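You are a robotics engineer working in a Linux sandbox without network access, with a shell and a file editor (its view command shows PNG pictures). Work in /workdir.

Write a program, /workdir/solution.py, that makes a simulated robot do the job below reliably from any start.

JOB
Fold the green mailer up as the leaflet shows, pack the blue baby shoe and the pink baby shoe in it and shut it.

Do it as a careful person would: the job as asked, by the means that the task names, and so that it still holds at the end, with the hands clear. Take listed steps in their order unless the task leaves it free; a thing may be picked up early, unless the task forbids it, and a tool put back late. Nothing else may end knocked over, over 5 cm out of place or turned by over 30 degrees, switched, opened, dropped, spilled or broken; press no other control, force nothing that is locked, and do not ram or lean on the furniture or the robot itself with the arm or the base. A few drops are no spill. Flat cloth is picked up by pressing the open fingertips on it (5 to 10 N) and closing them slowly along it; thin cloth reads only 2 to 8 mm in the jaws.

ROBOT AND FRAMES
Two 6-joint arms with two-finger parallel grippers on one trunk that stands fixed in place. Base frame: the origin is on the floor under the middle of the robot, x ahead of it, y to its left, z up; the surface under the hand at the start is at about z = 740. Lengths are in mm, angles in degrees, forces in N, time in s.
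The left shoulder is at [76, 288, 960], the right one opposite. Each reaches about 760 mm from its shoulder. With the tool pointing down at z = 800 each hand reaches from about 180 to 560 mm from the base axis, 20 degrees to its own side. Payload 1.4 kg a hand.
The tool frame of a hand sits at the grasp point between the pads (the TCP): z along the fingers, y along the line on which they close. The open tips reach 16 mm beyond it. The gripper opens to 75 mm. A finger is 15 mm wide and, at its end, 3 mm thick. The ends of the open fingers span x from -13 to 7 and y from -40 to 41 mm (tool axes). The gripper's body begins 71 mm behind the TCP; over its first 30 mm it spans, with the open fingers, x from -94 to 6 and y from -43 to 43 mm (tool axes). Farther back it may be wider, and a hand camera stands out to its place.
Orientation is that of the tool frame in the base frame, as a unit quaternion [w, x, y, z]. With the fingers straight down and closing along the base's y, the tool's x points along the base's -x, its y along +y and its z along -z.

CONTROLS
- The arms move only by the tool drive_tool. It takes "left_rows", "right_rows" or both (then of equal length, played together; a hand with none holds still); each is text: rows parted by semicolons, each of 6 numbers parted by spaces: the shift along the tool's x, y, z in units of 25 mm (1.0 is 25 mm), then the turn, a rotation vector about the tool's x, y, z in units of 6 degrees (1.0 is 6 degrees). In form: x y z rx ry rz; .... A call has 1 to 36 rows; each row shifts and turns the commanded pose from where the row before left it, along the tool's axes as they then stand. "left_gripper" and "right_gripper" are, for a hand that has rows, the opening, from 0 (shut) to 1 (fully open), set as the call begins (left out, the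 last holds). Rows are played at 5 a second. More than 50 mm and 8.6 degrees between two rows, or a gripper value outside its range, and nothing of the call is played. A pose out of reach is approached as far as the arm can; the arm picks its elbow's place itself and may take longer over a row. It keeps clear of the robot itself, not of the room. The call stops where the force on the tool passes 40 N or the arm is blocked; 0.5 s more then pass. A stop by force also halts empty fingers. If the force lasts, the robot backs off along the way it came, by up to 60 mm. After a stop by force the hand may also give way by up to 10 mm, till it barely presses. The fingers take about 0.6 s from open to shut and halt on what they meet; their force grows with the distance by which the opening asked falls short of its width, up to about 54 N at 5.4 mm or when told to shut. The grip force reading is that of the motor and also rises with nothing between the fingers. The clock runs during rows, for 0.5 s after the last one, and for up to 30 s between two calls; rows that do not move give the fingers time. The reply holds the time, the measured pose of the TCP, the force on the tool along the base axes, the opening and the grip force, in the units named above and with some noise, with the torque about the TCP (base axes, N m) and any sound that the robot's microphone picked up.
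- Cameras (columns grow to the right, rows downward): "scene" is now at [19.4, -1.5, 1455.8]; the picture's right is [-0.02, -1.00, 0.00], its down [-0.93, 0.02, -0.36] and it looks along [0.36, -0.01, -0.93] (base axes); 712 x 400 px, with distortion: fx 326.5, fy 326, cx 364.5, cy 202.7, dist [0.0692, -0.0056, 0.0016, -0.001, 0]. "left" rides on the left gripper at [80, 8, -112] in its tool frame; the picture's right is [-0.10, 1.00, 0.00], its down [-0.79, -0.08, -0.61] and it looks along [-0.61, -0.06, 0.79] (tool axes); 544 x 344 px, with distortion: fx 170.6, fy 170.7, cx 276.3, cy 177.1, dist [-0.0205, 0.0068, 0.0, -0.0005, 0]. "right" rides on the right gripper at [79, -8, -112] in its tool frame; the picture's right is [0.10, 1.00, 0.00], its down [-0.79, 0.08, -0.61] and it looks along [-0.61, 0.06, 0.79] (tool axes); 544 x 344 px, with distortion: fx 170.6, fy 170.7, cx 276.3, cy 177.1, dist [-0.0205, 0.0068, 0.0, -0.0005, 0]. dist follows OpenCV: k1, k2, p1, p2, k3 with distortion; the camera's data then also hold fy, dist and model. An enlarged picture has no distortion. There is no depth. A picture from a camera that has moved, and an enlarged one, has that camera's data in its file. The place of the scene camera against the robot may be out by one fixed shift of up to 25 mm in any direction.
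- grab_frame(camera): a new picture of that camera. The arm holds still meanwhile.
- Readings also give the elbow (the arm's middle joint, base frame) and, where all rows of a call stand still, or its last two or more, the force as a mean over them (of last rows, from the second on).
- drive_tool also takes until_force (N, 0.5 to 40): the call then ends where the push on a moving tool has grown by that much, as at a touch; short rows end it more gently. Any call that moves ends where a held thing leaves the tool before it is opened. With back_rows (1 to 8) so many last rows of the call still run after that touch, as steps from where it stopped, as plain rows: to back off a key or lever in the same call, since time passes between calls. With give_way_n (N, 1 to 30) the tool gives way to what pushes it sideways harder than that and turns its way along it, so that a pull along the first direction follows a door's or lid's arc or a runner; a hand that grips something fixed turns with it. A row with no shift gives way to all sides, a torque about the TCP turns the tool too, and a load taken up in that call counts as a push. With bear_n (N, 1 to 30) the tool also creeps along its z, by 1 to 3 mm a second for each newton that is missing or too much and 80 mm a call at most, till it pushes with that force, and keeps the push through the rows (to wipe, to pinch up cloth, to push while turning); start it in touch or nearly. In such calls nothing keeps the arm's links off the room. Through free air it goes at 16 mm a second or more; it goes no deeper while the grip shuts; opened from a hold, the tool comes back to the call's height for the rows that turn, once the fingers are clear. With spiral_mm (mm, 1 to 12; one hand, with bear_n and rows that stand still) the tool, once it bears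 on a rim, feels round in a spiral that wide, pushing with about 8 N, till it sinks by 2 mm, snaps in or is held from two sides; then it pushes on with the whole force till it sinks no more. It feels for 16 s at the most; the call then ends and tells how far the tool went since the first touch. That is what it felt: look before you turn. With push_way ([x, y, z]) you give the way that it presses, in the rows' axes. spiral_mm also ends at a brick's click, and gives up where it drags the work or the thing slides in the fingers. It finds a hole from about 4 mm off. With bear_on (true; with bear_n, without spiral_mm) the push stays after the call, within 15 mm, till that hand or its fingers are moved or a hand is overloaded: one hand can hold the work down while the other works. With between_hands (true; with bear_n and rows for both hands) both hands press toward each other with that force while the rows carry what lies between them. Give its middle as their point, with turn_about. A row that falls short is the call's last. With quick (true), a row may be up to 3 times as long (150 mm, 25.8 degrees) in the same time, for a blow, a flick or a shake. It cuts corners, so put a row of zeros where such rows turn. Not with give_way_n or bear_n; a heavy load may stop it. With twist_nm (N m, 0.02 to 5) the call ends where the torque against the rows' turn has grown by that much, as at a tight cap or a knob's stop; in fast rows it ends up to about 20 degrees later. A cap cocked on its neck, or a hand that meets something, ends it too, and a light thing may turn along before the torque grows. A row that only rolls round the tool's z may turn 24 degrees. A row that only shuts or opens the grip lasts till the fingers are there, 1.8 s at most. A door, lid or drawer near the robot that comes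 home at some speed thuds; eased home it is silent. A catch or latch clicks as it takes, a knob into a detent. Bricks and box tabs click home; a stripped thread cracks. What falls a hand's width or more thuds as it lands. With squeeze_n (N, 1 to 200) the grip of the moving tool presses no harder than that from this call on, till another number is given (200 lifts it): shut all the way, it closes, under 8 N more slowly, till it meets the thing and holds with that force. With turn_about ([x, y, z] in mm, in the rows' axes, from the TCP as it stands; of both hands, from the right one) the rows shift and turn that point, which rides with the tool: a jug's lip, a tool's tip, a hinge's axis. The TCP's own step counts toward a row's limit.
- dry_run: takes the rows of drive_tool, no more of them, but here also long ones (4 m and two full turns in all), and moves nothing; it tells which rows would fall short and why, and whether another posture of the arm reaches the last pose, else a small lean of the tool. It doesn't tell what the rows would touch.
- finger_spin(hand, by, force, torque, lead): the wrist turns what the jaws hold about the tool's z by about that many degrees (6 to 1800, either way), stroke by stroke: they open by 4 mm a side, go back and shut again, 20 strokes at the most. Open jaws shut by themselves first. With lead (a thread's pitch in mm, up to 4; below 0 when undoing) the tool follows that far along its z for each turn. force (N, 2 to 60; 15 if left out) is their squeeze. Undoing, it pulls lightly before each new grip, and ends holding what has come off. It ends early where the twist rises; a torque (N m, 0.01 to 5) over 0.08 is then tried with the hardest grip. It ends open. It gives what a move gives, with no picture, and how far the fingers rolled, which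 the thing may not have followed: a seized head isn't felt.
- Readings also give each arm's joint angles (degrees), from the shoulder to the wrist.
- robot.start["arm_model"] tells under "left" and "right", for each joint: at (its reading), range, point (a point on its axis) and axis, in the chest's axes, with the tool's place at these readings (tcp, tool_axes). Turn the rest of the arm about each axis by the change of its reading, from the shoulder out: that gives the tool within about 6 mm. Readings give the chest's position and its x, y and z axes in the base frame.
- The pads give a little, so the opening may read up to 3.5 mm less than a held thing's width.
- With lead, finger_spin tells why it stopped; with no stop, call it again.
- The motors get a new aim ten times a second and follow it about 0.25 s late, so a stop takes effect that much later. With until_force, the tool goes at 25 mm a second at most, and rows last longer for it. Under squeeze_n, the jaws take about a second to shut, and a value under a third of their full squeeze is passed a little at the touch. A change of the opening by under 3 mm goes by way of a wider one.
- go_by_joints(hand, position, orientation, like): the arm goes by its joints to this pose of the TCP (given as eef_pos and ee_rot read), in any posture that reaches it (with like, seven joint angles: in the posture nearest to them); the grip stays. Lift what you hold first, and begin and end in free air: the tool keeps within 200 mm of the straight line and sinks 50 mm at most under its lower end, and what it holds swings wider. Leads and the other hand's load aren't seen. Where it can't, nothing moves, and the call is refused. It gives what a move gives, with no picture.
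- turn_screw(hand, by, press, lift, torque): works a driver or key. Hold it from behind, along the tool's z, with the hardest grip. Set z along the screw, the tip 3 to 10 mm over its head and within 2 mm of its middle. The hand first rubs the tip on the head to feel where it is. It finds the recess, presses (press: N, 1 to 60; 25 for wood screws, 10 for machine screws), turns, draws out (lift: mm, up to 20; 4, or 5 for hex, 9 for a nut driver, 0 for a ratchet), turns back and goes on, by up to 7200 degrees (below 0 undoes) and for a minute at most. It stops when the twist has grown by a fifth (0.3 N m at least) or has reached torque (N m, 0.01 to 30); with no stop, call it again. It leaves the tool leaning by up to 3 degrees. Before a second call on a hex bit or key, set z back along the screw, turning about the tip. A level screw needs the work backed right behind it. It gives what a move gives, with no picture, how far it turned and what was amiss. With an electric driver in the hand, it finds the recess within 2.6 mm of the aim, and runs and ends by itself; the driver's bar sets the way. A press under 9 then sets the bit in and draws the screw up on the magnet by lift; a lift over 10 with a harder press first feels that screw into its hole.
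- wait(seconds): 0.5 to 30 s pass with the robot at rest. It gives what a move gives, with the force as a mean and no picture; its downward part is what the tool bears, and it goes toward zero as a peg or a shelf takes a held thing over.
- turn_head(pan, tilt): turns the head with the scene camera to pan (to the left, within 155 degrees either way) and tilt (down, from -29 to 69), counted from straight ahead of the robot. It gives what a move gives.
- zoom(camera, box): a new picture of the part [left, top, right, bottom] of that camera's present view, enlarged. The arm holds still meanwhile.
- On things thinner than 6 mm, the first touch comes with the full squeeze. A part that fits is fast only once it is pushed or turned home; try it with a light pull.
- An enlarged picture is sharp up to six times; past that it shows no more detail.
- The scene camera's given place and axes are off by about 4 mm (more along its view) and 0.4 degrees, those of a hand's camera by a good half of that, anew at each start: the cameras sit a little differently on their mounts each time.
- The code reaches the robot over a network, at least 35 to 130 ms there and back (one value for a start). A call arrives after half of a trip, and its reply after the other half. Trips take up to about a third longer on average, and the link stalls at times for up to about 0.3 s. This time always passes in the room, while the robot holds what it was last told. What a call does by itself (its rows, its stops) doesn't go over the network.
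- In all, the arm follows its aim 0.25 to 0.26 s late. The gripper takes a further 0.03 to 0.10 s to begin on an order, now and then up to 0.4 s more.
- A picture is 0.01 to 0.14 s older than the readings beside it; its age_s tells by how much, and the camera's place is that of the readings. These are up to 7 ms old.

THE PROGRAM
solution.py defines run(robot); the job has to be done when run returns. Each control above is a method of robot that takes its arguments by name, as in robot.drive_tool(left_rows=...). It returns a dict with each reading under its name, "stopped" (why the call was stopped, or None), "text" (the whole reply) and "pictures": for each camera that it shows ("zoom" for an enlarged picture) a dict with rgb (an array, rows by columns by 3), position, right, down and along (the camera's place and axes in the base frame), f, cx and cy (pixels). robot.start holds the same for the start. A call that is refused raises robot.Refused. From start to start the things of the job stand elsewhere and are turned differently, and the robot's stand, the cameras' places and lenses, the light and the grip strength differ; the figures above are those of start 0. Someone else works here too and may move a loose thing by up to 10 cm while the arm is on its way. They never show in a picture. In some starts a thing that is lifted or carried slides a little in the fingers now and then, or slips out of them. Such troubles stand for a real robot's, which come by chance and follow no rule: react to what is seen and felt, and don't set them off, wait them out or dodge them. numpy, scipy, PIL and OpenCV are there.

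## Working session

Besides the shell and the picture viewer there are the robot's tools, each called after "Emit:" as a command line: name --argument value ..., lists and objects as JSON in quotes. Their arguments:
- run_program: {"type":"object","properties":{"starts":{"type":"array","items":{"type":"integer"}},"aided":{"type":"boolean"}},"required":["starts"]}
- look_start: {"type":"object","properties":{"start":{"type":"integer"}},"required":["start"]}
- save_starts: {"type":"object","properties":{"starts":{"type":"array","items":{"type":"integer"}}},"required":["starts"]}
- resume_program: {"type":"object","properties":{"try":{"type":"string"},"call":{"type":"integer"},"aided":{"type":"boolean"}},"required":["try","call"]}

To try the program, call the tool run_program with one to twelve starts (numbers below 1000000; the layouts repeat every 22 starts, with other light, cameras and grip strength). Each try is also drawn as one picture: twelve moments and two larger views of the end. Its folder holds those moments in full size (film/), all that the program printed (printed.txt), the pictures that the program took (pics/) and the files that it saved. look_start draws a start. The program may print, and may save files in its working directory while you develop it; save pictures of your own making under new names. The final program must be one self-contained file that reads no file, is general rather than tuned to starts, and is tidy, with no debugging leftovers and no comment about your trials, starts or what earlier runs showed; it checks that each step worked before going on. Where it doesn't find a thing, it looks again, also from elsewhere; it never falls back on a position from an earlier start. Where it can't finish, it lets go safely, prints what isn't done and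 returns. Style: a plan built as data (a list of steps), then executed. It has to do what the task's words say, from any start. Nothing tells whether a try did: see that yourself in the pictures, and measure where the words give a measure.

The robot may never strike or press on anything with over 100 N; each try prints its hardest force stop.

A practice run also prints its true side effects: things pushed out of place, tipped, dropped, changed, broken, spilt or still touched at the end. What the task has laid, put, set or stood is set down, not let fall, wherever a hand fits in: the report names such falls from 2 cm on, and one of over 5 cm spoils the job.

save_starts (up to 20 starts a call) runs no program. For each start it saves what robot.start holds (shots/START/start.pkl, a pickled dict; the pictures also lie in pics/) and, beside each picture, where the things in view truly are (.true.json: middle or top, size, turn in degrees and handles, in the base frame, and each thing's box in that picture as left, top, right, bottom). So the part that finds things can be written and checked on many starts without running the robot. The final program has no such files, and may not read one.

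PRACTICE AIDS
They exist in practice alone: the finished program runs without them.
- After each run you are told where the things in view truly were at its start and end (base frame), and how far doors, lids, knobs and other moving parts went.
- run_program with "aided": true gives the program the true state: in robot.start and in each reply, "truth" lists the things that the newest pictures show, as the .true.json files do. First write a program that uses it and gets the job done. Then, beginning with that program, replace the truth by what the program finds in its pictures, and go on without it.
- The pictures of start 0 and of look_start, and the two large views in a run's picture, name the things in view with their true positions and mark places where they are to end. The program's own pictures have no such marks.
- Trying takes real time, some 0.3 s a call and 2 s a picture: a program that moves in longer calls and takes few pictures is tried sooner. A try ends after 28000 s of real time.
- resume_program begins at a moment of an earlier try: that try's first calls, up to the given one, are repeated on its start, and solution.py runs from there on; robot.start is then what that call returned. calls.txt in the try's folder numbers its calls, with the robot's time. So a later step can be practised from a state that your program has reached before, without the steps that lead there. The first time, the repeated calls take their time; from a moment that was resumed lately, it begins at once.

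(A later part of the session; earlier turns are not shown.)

View /workdir/pics/m.png

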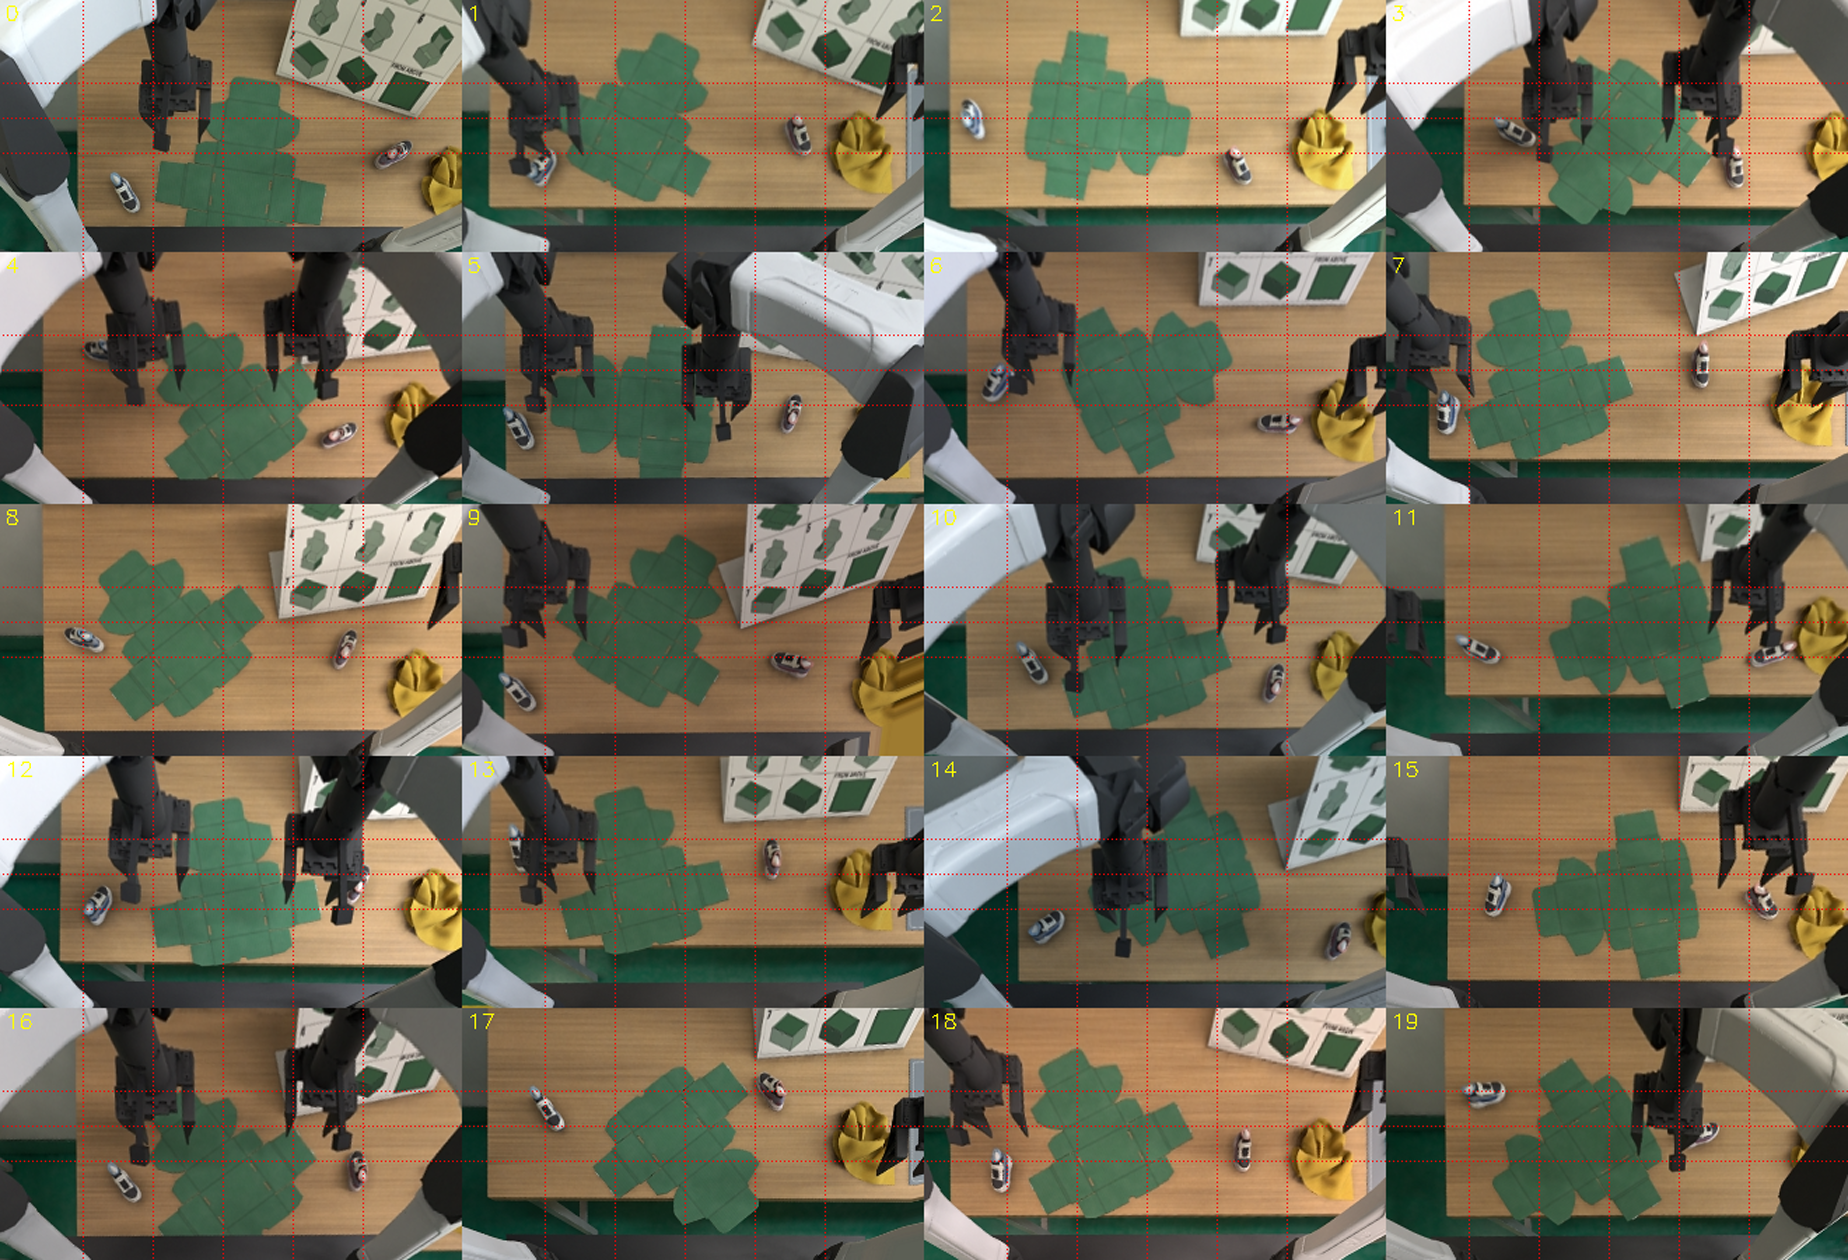

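```bash
cd /workdir; for r in 038 040 046 051 052 053; do echo "== $r"; sed -n '/^def experiment/,$p' runs/${r}_start12/solution.py | grep -v '^RESUME' | cut -c1-230; done; for r in 032 038 040 051 052; do echo "== $r"; cut -c1-150 runs/${r}_start12/printed.txt; done
```

```text
== 038
def experiment(job,at):
    h=job.hands; L,R=h.both
    job.hold(R,vec(-45,50,0),tool(45,190,-60),above=40,brace=(0,-4,0)); shot(job,half=300)
    T=tool(7,90,0)
    h.travel(L,Way(vec(120,-140,90),T))
    job.pry(L,vec(60,-136,0),-V,72.3,T,top=70)
    h.move(L,vec(170,-100,120)); job.let_go(R,40); shot(job,half=300); ck(job,'front1')
    back1(job,95); ck(job,'back1')
    hold2(job,R,vec(150,0,0),tool(43,180,0),above=60); st(job,R); shot(job,half=250)
    back2(job,155,10); ck(job,'back2')
    front2(job,152,10); ck(job,'front2')

== 040
def experiment(job,at):
    h=job.hands; L,R=h.both
    job.let_go(R,50); job.hold(R,vec(148,0,0),tool(32,180,-90),newtons=28); st(job,R); shot(job,half=250)
    back2(job,160,10); ck(job,'back2')
    front2(job,160,10); ck(job,'front2')
    ear(job,L,1,155,10); ck(job,'earLB'); ear(job,L,-1,155,10); ck(job,'earsL')

== 046
def experiment(job,at):
    h=job.hands; L,R=h.both
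    shot(job,half=200)
    if at=='front2':
        ear(job,L,-1); ear(job,L,1)
        job.let_go(R,60); h.move(R,vec(200,-20,100))
        job.hold(L,vec(148,0,0),tool(32,180,-90),newtons=26); shot(job,half=200)
        ear(job,R,-1); ear(job,R,1); ck(job,'ears')
        if h.frame.folds['back']<83: right_back(job,R)
        if h.frame.folds['front']<83: right_front(job,R)
        plough(job,R); ck(job,'ploughed')
        right_back(job,R); right_front(job,R)
        job.let_go(L,115); h.move(R,vec(230,-20,110)); job.hold(L,vec(14,-35,0),turn(U,5)@tool(15,180,-90),above=115,newtons=18); shot(job,half=200); ck(job,'in')
    roll(job,R,L); ck(job,'right')
    h.move(R,h.aimed(R),opening=0,rest=4); st(job,R); shot(job,half=200)
    h.move(R,h.aimed(R),opening=25,rest=4); shot(job,half=200)
    h.move(R,h.aimed(R)+80*Z,vec(200,0,140)); shot(job,half=150)

== 051
def experiment(job,at):
    h=job.hands; L,R=h.both
    shot(job,half=200)
    right_back(job,R); right_front(job,R)
    job.let_go(L,60); h.move(R,vec(230,-20,110)); inside(job,L); st(job,L); shot(job,half=200); ck(job,'in')
    roll(job,R,L,at=='overright'); ck(job,'right')
    h.grip(R,40,squeeze_n=200); shot(job,half=200)

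== 052
def experiment(job,at):
    h=job.hands; L,R=h.both
    shot(job,half=200,follow=False)
    h.grip(R,0,4,squeeze_n=3); seat(job,R)
    h.grip(R,30,squeeze_n=200); shot(job,half=200,follow=False); h.grip(R,0); shot(job,half=200); ck(job,'right')
    plough(job,L); ck(job,'plL')
    roll(job,L)
    h.move_together({a:[h.aimed(a)+8*Z] for a in (L,R)}); 
    h.grip(R,30,squeeze_n=200); h.grip(L,30,squeeze_n=200); 
    h.move_together({a:[h.aimed(a)+vec(0,-40,80),vec(200,-40,130)] for a in (L,R)}); shot(job,half=200); ck(job,'box')

== 053
def experiment(job,at):
    h=job.hands; L,R=h.both
    shot(job,half=250)
    if at=='box':
        clamp(job,R); shot(job,half=250); wing(job,L); unclamp(job,R); shot(job,half=250); ck(job,'wingL')
        clamp(job,L); shot(job,half=250); wing(job,R); ck(job,'wings')
    tuck(job,R); unclamp(job,L); shot(job,half=250); ck(job,'tuck')

== 032
 [4]  386,-37,-80   
    l aim [75.  0.  3.] err [ 3.5 -0.5 -5.3] F [ 1.1 -0.7 10.4] w0
    r aim [75. -0.  3.] err [ 2.  -1.  -2.7] F [ 0.3 -1.3  9.9] w0
 [10]  395,-7,-87   
 [12]  399,-1,-88   
 [14]  399,0,-89   
 [20]  399,0,-89   
   push r aim [234.8   0.   -1.8] err [-0.9 -0.9 -0.7] F [6.8 3.4 6.4] w61
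   pried r aim [199.3  -0.   59.6] err [ 9.8 -0.5 -6.6] F [6.6 1.6 5. ] w61
 [31]  399,0,-89  Rinn=13 
 [37]  399,1,-89   
   push l aim [234.8  -0.   -3.2] err [ 3.4 -1.3 -0.3] F [10.2 -1.4  5. ] w61
   pried l aim [199.3   0.   58.3] err [11.9 -1.1 -3.5] F [8.8 1.6 5.9] w60
 [48]  399,1,-89  Linn=16 Rinn=13 
 [54]  400,1,-89  Linn=16 
   push l aim [137.5 203.   -1.7] err [ 2.2 -3.  -1.3] F [12.1 -4.2  8. ] w61
   pried l aim [115.9 203.   44.6] err [ 9.1 -2.  -7. ] F [11.7 -2.9  6. ] w61
 [65]  400,2,-89  Linn=16 Lwin=15 
 [70]  400,2,-89  Linn=16 Lwin=15 
   push l aim [  60. -134.   -1.] err [ 1.3 -2.3 -0.6] F [-3.6 -6.2  4.1] w61
   pried l aim [ 60.  -98.9  59.8] err [-1.3 15.5 -6.2] F [ 1.  -0.8 -0.3] w60
 [82]  400,4,-90  fro=7 Linn=16 Lwin=15 
 [86]  403,6,-90  fro=7 Linn=16 Rinn=13 
floor -4.72380793627057
    l aim [122.  210.   -2.7] err [ 6.1 -0.2 -0.8] F [4.8 4.5 2. ] w0
 [95]  408,4,-93  fro=7 Linn=16 Rinn=13 
 [97]  408,4,-93  fro=7 Linn=16 Rinn=13 
 [99]  408,4,-93  fro=7 Linn=16 Rinn=13 
 [101]  408,4,-93  fro=7 Lwin=20 Rinn=13 
 [103]  409,4,-93  fro=7 Linn=16 Lwin=20 Rinn=13 
== 038
 [87]  402,2,-89  fro=5 Linn=15 Lwin=14 
   push l aim [  60.  -134.    -1.2] err [ 3.5 -1.1 -0.5] F [-1.3 -8.7  4.3] w60
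   pried l aim [ 60.  -87.7  64.9] err [ 4.3 -4.2 -4.7] F [ 1.5 -6.5  1.2] w60
 [99]  402,2,-89  fro=32 Linn=15 Lwin=14 
 [103]  402,2,-89  fro=32 Linn=15 Rinn=14 
 [112]  402,2,-89  bac=90 fro=32 Lwin=29 lid=6 Rinn=14 
 [116]  402,3,-89  bac=35 fro=32 Lwin=16 Rinn=14 
    r aim [150.    0.    5.7] err [ 3.7 -2.3 -3.7] F [ 4.3  1.1 23.8] w70
 [121]  402,3,-89  bac=35 fro=32 Lwin=16 Rinn=14 Rtop=1 
FAILED the left hand cannot reach [588. 172. 813.] ['back2:694', 'travel:385', 'move:322', 'move_together:330', 'follow:345']
    l aim [146.8 141.  167.5] err [-2.4  0.1 -5.6] F [ 0.9  3.9 -0.2] w75
    r aim [150.    0.    5.7] err [ 3.7 -2.3 -3.7] F [ 4.3  1.1 23.8] w70
 [122]  402,3,-89  bac=35 fro=32 Lwin=16 Rinn=14 Rtop=1 
== 040
    r aim [148.   -0.    3.2] err [ 2.5 -5.2 -6.2] F [ 2.6  0.9 24.2] w0
 [149]  405,4,-90  bac=80 fro=82 LFear=-1 Linn=15 RBear=-1 RFear=-1 Rinn=14 Rtop=1 Rwin=-12 
 [152]  405,4,-90  bac=127 LBear=-1 LFear=-1 Lwin=16 lid=2 RBear=-1 RFear=-1 Rinn=14 Rtop=1 Rwin=-12 
 [154]  405,5,-90  bac=142 fro=80 LBear=-9 LFear=-1 Lwin=11 lid=16 RBear=-9 RFear=-1 Rinn=14 Rtop=1 Rwin=-12 
 [158]  405,5,-90  bac=86 fro=78 LBear=-9 Linn=15 Lwin=11 RBear=-9 RFear=-1 Rinn=14 Rtop=1 Rwin=-11 
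 [161]  405,5,-90  bac=86 fro=124 LBear=-9 LFear=-1 Lwin=11 lid=4 RBear=-9 RFear=-1 Rinn=14 Rtop=1 
 [163]  405,5,-90  bac=86 fro=143 LBear=-9 LFear=-10 Lwin=11 lid=4 RBear=-9 RFear=-10 Rinn=14 Rtop=1 
 [167]  405,5,-90  bac=86 fro=89 LFear=-14 Linn=15 Lwin=11 RBear=-9 RFear=-14 Rinn=14 Rtop=1 Rwin=-11 
 [170]  405,5,-90  bac=77 LBear=-9 LFear=-14 Linn=15 Lwin=11 RBear=-9 RFear=-14 Rinn=14 Rtop=1 
 [172]  405,5,-90  bac=77 fro=89 LBear=-9 LFear=-14 Lwin=11 lid=3 RBear=-9 RFear=-14 Rinn=14 Rtop=1 
 [176]  405,5,-90  LBear=-9 LFear=-14 Linn=15 Lwin=11 RBear=-9 RFear=-14 Rinn=14 Rtop=1 Rwin=-11 
 [179]  405,5,-90 tilt2 fro=127 LBear=-9 LFear=11 Linn=15 Lout=-7 Lwin=11 RBear=-9 RFear=-14 Rinn=14 Rout=2 Rtop=1 
 [181]  405,5,-90  bac=77 fro=109 LBear=-9 Linn=15 RBear=-9 RFear=-14 Rinn=14 Rtop=1 
 [185]  406,5,-90  LBear=-9 LFear=1 Linn=15 Lwin=12 RBear=-9 RFear=-14 Rinn=14 Rtop=1 Rwin=-11 
== 051
 [205]  405,5,-90   
 [208]  405,5,-90 tilt1 lid=6 Rwin=6 
 [210]  405,5,-90  bac=87 fro=84 Rwin=0 
 [213]  405,5,-90  fro=91 lid=4 
 [215]  405,5,-90  fro=90 
    l aim [ 14.  -12.    4.5] err [ 5.1 -5.9 -4.4] F [ 3.  -2.6 19.9] w0
 [223]  405,5,-90   
 [232]  406,5,-89  bac=84 RBear=88 Rinn=29 Rout=79 Rtop=8 
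 [235]  406,5,-89  RBear=90 RFear=90 Rinn=42 Rout=90 Rtop=14 
 [237]  406,5,-89  Rinn=80 
    r aim [70.  22.  52.1] err [-5.9  3.4  5.2] F [ 1.3 -1.6  1. ] w75
 [240]  408,8,-89  RBear=89 Rinn=107 Rout=85 Rtop=11 
    r aim [63.4 22.  51. ] err [-2.8  2.1  4. ] F [ 2.6 -2.   1.1] w60
 [243]  408,6,-89  RFear=89 Rinn=112 Rout=86 Rtop=9 
    r aim [64.7 22.  38.6] err [-0.8  1.3  5.5] F [0.7 0.7 2.8] w45
 [246]  408,8,-89  Rinn=127 Rout=89 
    r aim [74.8 22.  27.4] err [-3.7  2.4  6.2] F [-2.7 -1.1  3.3] w39
 [249]  408,7,-90  RBear=90 Rinn=138 Rout=90 
    r aim [74.8 22.  27.4] err [-0.6  2.2  5.3] F [-0.1 -0.1  1.5] w8
 [251]  409,15,-90  Rinn=123 Rtop=57 
    r aim [74.8 22.  27.4] err [-0.6  2.4  5.3] F [ 2.4 -1.8  2.8] w9
 [253]  409,15,-90  RFear=90 Rinn=121 Rtop=58 
    r aim [74.2 24.4 22. ] err [-0.   2.9  7. ] F [ 1.8 -4.3  8.1] w9
 [255]  410,16,-90  Rinn=120 Rtop=60 
    r aim [74.2 24.4 18. ] err [0.1 3.7 8.2] F [ 1.8 -3.4  8.7] w9
 [257]  410,16,-90  lid=3 
    r aim [74.2 24.4 14. ] err [-0.3  5.1  8.7] F [ 0.5 -3.   9.3] w9
 [259]  411,16,-90   
    r aim [74.2 24.4 10. ] err [-0.5  5.2  9.7] F [ 1.7 -2.8 10.4] w9
 [261]  411,16,-90  Rinn=119 Rtop=61 
    r aim [74.2 24.4  6. ] err [ 0.   5.4 12.2] F [ 3.2 -8.  23.6] w9
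 [263]  411,16,-90  Rinn=114 Rtop=66 
    r aim [74.2 24.4  2. ] err [ 0.7  5.9 14.2] F [ 2.6 -9.5 29.3] w9
 [265]  411,16,-90  Rinn=100 Rtop=80 heard: click, click
    r aim [74.2 24.4 -2. ] err [ 1.   4.7 14.9] F [ 3.1 -9.5 31. ] w9
 [267]  411,16,-90   
FAILED a move was cut short (stopped in row 3 (right hand): the force on the tool passed its limit at 40 N (the readings are from after the stop); the
    l aim [214.  -12.  124.5] err [2.7 0.  0.6] F [-0.4 -0.9 -0.6] w0
    r aim [73.5 33.2 17.7] err [0. 0. 0.] F [ 3.  -6.2 16.6] w9
 [269]  411,16,-89  Rinn=92 Rtop=88 
== 052
 [254]  410,15,-90   
    r aim [73.3 25.  18. ] err [1.3 2.9 7.1] F [ 0.7 -2.6  8.6] w9
    r aim [73.3 25.  14. ] err [1.  3.7 7.8] F [ 2.7 -3.4  8.6] w9
    r aim [73.3 25.  10. ] err [0.6 4.  9.3] F [ 3.3 -5.5 14.6] w9
    r aim [73.3 25.   6. ] err [ 1.7  4.5 11.6] F [  3.7 -10.1  24.9] w9
    r aim [73.3 25.   4. ] err [ 1.3  5.8 12.7] F [ 2.5 -8.3 25.4] w9
 [261]  412,15,-89  lid=3 Rinn=100 Rtop=80 heard: click, click
    r aim [73.3 25.  14. ] err [-0.5  5.7  5.5] F [-0.1  0.2  1.9] w9
 [264]  409,12,-88 tilt3 Rtop=80 
 [266]  409,18,-88  Rinn=101 
    l aim [50.  3. 45.] err [ 1.1 -1.5  3. ] F [ 3.3 -1.2  1.1] w70
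 [269]  410,15,-89  LBear=137 LFear=157 
 [274]  410,16,-89  LFear=94 
 [282]  412,14,-90  LBear=88 Linn=30 Lout=78 Ltop=8 
 [285]  412,14,-90  LBear=90 Linn=44 Lout=90 Ltop=14 
 [287]  412,14,-90  Linn=84 Ltop=13 
    l aim [70.  22.  52.1] err [-6.4  5.5  5.1] F [ 2.  -2.6  1.4] w75
 [289]  412,14,-90  LBear=89 Linn=106 Lout=86 Ltop=11 
    l aim [63.4 22.  51. ] err [-3.8  4.6  3.8] F [ 2.2 -1.1  1.5] w60
 [292]  412,14,-90  Linn=112 Ltop=9 
    l aim [64.7 22.  38.6] err [0.5 4.3 2.9] F [ 0.7 -0.6  3.2] w45
 [295]  412,14,-90  Linn=128 Lout=89 
    l aim [74.8 22.  27.4] err [-3.9  5.1  4.5] F [-0.9 -0.1  3. ] w38
 [298]  412,14,-90  LBear=90 LFear=92 Linn=138 Lout=90 
 [301]  412,13,-90  LFear=90 Linn=120 Ltop=59 
    l aim [79.3 26.4 18. ] err [2.3 2.9 5.5] F [ 1.2 -2.   8. ] w10
    l aim [79.3 26.4 14. ] err [2.6 4.4 5.1] F [ 0.8 -2.4  7. ] w10
    l aim [79.3 26.4 10. ] err [2.6 4.4 7.4] F [ 2.2 -5.9 16.4] w9
    l aim [79.3 26.4  8. ] err [2.6 4.4 8.2] F [ 3.1 -7.4 21.5] w9
    l aim [79.3 26.4  6. ] err [2.9 4.7 9.2] F [  2.2 -10.1  27. ] w9
    l aim [79.3 26.4  4. ] err [3.6 4.5 9.6] F [  2.5 -11.7  30.7] w9
 [308]  413,13,-91  Linn=100 Ltop=80 heard: click, click
    l aim [79.3 26.4 14. ] err [2.7 5.5 3.4] F [-1.5 -1.1  6. ] w9
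 [314]  410,13,-90  Ltop=80 Rtop=78 
```

```bash
cd /workdir/dev; ls -la; cat p0.py p1.py
```

```text
total 212
drwxr-xr-x 2 agent agent  4096 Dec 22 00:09 .
drwxr-xr-x 8 agent agent  4096 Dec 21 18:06 ..
-rw-r--r-- 1 agent agent  3804 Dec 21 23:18 d0.py
-rw-r--r-- 1 agent agent 11360 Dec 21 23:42 e.py
-rw-r--r-- 1 agent agent  6986 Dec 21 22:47 e_box.py
-rw-r--r-- 1 agent agent  1116 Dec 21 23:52 e_cal.py
-rw-r--r-- 1 agent agent 10864 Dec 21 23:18 e_lid.py
-rw-r--r-- 1 agent agent  4770 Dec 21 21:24 e_walls.py
-rw-r--r-- 1 agent agent  1208 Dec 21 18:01 geo.py
-rwxr-xr-x 1 agent agent   308 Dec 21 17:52 last.sh
-rw-r--r-- 1 agent agent  3099 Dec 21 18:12 lib0.py
-rw-r--r-- 1 agent agent  2711 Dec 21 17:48 lib1.py
-rw-r--r-- 1 agent agent  1203 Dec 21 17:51 lib2.py
-rw-r--r-- 1 agent agent  4770 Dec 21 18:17 lib3.py
-rwxr-xr-x 1 agent agent    83 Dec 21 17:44 mk.sh
-rwxr-xr-x 1 agent agent   585 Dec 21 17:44 mont.py
-rw-r--r-- 1 agent agent  1940 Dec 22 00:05 p0.py
-rw-r--r-- 1 agent agent  6284 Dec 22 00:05 p1.py
-rw-r--r-- 1 agent agent  5308 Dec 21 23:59 p1_old.py
-rw-r--r-- 1 agent agent 11561 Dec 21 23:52 p2.py
-rw-r--r-- 1 agent agent  9755 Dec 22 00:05 p3.py
-rw-r--r-- 1 agent agent  7198 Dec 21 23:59 p3_old.py
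-rw-r--r-- 1 agent agent  3004 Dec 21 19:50 p5.py
-rwxr-xr-x 1 agent agent   671 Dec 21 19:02 res.py
-rw-r--r-- 1 agent agent  2213 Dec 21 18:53 t1.py
-rw-r--r-- 1 agent agent  1822 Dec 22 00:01 t10.py
-rw-r--r-- 1 agent agent  1145 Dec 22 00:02 t11.py
-rw-r--r-- 1 agent agent  2079 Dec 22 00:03 t12.py
-rw-r--r-- 1 agent agent   873 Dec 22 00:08 t13.py
-rw-r--r-- 1 agent agent  1077 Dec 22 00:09 t14.py
-rw-r--r-- 1 agent agent   360 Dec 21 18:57 t2.py
-rw-r--r-- 1 agent agent   519 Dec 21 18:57 t3.py
-rw-r--r-- 1 agent agent   908 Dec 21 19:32 t4.py
-rw-r--r-- 1 agent agent  2421 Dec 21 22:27 t5.py
-rw-r--r-- 1 agent agent   764 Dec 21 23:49 t6.py
-rw-r--r-- 1 agent agent   652 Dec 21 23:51 t7.py
-rw-r--r-- 1 agent agent  1513 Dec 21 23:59 t8.py
-rw-r--r-- 1 agent agent  2172 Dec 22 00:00 t9.py
-rw-r--r-- 1 agent agent   659 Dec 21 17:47 util.py
"""Folds the green mailer, packs both baby shoes in it and shuts it."""
import re
from collections import namedtuple
from copy import copy
from functools import cached_property

import cv2
import numpy as np
from scipy import ndimage
from scipy.optimize import least_squares
from scipy.spatial.distance import cdist
from scipy.spatial.transform import Rotation

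TABLE_Z = 740.0
U, V, Z = np.eye(3)


class Failed(Exception):
    """A step did not reach its goal."""


class Slipped(Failed):
    """What the jaws had between them has left them."""

    def __init__(self, row):
        super().__init__("the thing slipped out of the fingers")
        self.row = row


# ---------------------------------------------------------------- geometry

def vec(*values):
    return np.array(values, float)


def unit(v):
    return np.asarray(v, float) / np.linalg.norm(v)


def sin(deg):
    return np.sin(np.radians(deg))


def cos(deg):
    return np.cos(np.radians(deg))


def wrap(deg):
    return (deg + 180) % 360 - 180


def turn(axis, deg):
    x, y, z = unit(axis)
    k = np.array([[0, -z, y], [z, 0, -x], [-y, x, 0]])
    return np.eye(3) + sin(deg) * k + (1 - cos(deg)) * k @ k


def rotvec(matrix):
    return Rotation.from_matrix(matrix).as_rotvec()


def rotmat(vector):
    return Rotation.from_rotvec(vector).as_matrix()


def grip_axes(along, camera):
    """Tool axes with the fingers pointing `along` and the hand's camera on the side `camera`."""
    z = unit(along)
    x = unit(camera - np.dot(camera, z) * z)
    return np.column_stack([x, np.cross(z, x), z])


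def tool(lean, toward, camera):
    """Tool axes: the fingers lean from straight down toward one azimuth, the camera stands toward another."""
    return turn([sin(toward), -cos(toward), 0], lean) @ grip_axes(-Z, vec(cos(camera), sin(camera), 0))


def steps(first, last, pitch):
    return np.linspace(first, last, int(np.ceil(abs(last - first) / pitch)) + 1)


# ---------------------------------------------------------------- the mailer
# Mailer frame: origin under the middle of the base, u to the right, v toward the lid, z up.

CARD = 2.6
Panel = namedtuple("Panel", "parent hinge out outline")


def both_halves(half):
    return half + [(-u, v) for u, v in half[::-1]]


def cut_blank():
    """The panels of the flat blank: each one's parent, a point of its crease, the way out from it and its outline."""
    ear = [(84.2, 67), (139.5, 67), (143.5, 71), (143.5, 118.3), (119, 132), (84.2, 134.3)]
    wing = [(77, 138), (86, 139.5), (97, 144.5), (108, 152), (119, 163), (130, 177), (139.5, 191.5), (139.5, 230),
            (77, 253)]
    panels = {
        "base": (None, (0, 0), V, both_halves([(87.6, -63.7), (87.6, 63.7)])),
        "front": ("base", (0, -63.7), -V, both_halves([(5, -126), (11, -136), (84.2, -136), (84.2, -63.7)])),
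        "back": ("base", (0, 63.7), V, both_halves([(84.2, 63.7), (84.2, 136)])),
        "lid": ("back", (0, 136), V, both_halves([(77, 136), (77, 259)])),
        "tuck": ("lid", (0, 259), V, both_halves([(71.7, 259), (71.7, 303), (70, 311), (66, 318), (59, 323), (50, 325)])),
    }
    for name, side in (("right", 1), ("left", -1)):
        for part, parent, outline in (
                ("front ear", "front", [(u, -v) for u, v in ear[::-1]]),
                ("back ear", "back", ear),
                ("wing", "lid", wing),
                ("outer", "base", [(87.6, -65), (160.6, -65), (160.6, 65), (87.6, 65)]),
                ("top", name + " outer", [(160.6, -61), (166.6, -61), (166.6, 61), (160.6, 61)]),
                ("inner", name + " top", [(166.6, -61), (236.8, -57.5), (236.8, 57.5), (166.6, 61)])):
            panels[f"{name} {part}"] = (parent, (side * outline[0][0], 0), side * U,
                                        [(side * u, v) for u, v in outline[::side]])
    return {name: Panel(parent, vec(*hinge, CARD / 2), out, np.array([(u, v, CARD / 2) for u, v in outline]))
            for name, (parent, hinge, out, outline) in panels.items()}


PANELS = cut_blank()


def draw_blank():
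    """A map of the flat blank, two cells to the mm, that holds the index of the panel in each cell."""
    cells = np.full((1400, 1400), -1, np.int16)
    for index, panel in enumerate(PANELS.values()):
        cv2.fillPoly(cells, [np.round(panel.outline[:, 1::-1] * 2 + 700).astype(np.int32)], index)
    return cells


BLANK = draw_blank()


def panel_at(points):
    cell = np.clip(points[..., :2] * 2 + 700.5, 0, 1399).astype(int)
    return BLANK[cell[..., 0], cell[..., 1]]


Rim = namedtuple("Rim", "panel at along out crease")


def trace_rims(pitch=5):
    """Points on the outlines of all panels, the ways along and out there, and the crease that runs there, if any."""
    found = []
    for index, panel in enumerate(PANELS.values()):
        for a, b in zip(panel.outline, np.roll(panel.outline, -1, 0)):
            count = int(np.linalg.norm(b - a) / pitch)
            found += [(index, a + (b - a) * (k + 0.5) / count, unit(b - a)) for k in range(count)]
    index, at, along = map(np.array, zip(*found))
    out = np.cross(along, Z)
    neighbour = panel_at(at + out)
    return Rim(index, at, along, out, np.where(neighbour < 0, -1, np.maximum(index, neighbour)))


RIMS = trace_rims()


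def carried_by(name):
    """A panel and all those that hang on it."""
    return [name] + [other for child, panel in PANELS.items() if panel.parent == name for other in carried_by(child)]


class Mailer:
    """Where the mailer lies (base frame) and how far each crease is folded."""

    def __init__(self, x, y, yaw, folds=()):
        self.x, self.y, self.yaw = x, y, yaw
        self.origin, self.axes = vec(x, y, TABLE_Z), turn(Z, yaw)
        self.folds = {**dict.fromkeys(PANELS, 0.0), **dict(folds)}

    def changed(self, shift=(0, 0, 0), folds=()):
        return Mailer(self.x + shift[0], self.y + shift[1], self.yaw + shift[2], {**self.folds, **dict(folds)})

    @cached_property
    def placements(self):
        """For each panel, the turn and shift that take it from the flat blank to the base frame."""
        placed = {None: (self.axes, self.origin)}
        for name, panel in PANELS.items():
            rot, shift = placed[panel.parent]
            fold = turn(vec(panel.out[1], -panel.out[0], 0), self.folds[name])
            placed[name] = rot @ fold, shift + rot @ (panel.hinge - fold @ panel.hinge)
        del placed[None]
        return placed

    @cached_property
    def stacked(self):
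        return [np.array(column) for column in zip(*self.placements.values())]

    def place(self, panel, points):
        """Takes points of the flat blank, each on the panel with the given index, to the base frame."""
        rots, shifts = self.stacked
        return np.einsum("nij,nj->ni", rots[panel], points) + shifts[panel]

    def hits(self, eye, points):
        """For each point, how far along the line from the eye to it the first panel lies (1 is at the point)."""
        rots, shifts = self.stacked
        starts, rays = (eye - shifts)[:, None] @ rots, (points - eye) @ rots
        shares = (CARD / 2 - starts[..., 2]) / (rays[..., 2] + 1e-9)
        hit = panel_at(starts + shares[..., None] * rays) == np.arange(len(PANELS))[:, None]
        return np.where(hit & (shares > 0), shares, np.inf).min(0)

    def edges(self, eye):
        """The cuts and the sharp creases that show from the eye, on the card's faces toward it."""
        rots, shifts = self.stacked
        facing = np.sign(((eye - shifts) * rots[:, :, 2]).sum(1) - CARD / 2)
        rim = select(RIMS, np.abs([*self.folds.values(), 90])[RIMS.crease] > 25)
        rim = rim._replace(at=rim.at + facing[rim.panel, None] * CARD / 2 * Z)
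        return select(rim, self.hits(eye, self.place(rim.panel, rim.at)) > 0.995)

    def outline(self, eye, names=PANELS):
        """The edges of the named panels that stand out against the table."""
        rim = self.edges(eye)
        beyond = [self.hits(eye, self.place(rim.panel, rim.at + gap * rim.out)) for gap in (2.5, 7)]
        return select(rim, np.isinf(beyond).all(0) & np.isin(list(PANELS), list(names))[rim.panel])


def select(columns, which):
    return type(columns)(*(column[which] for column in columns))
```

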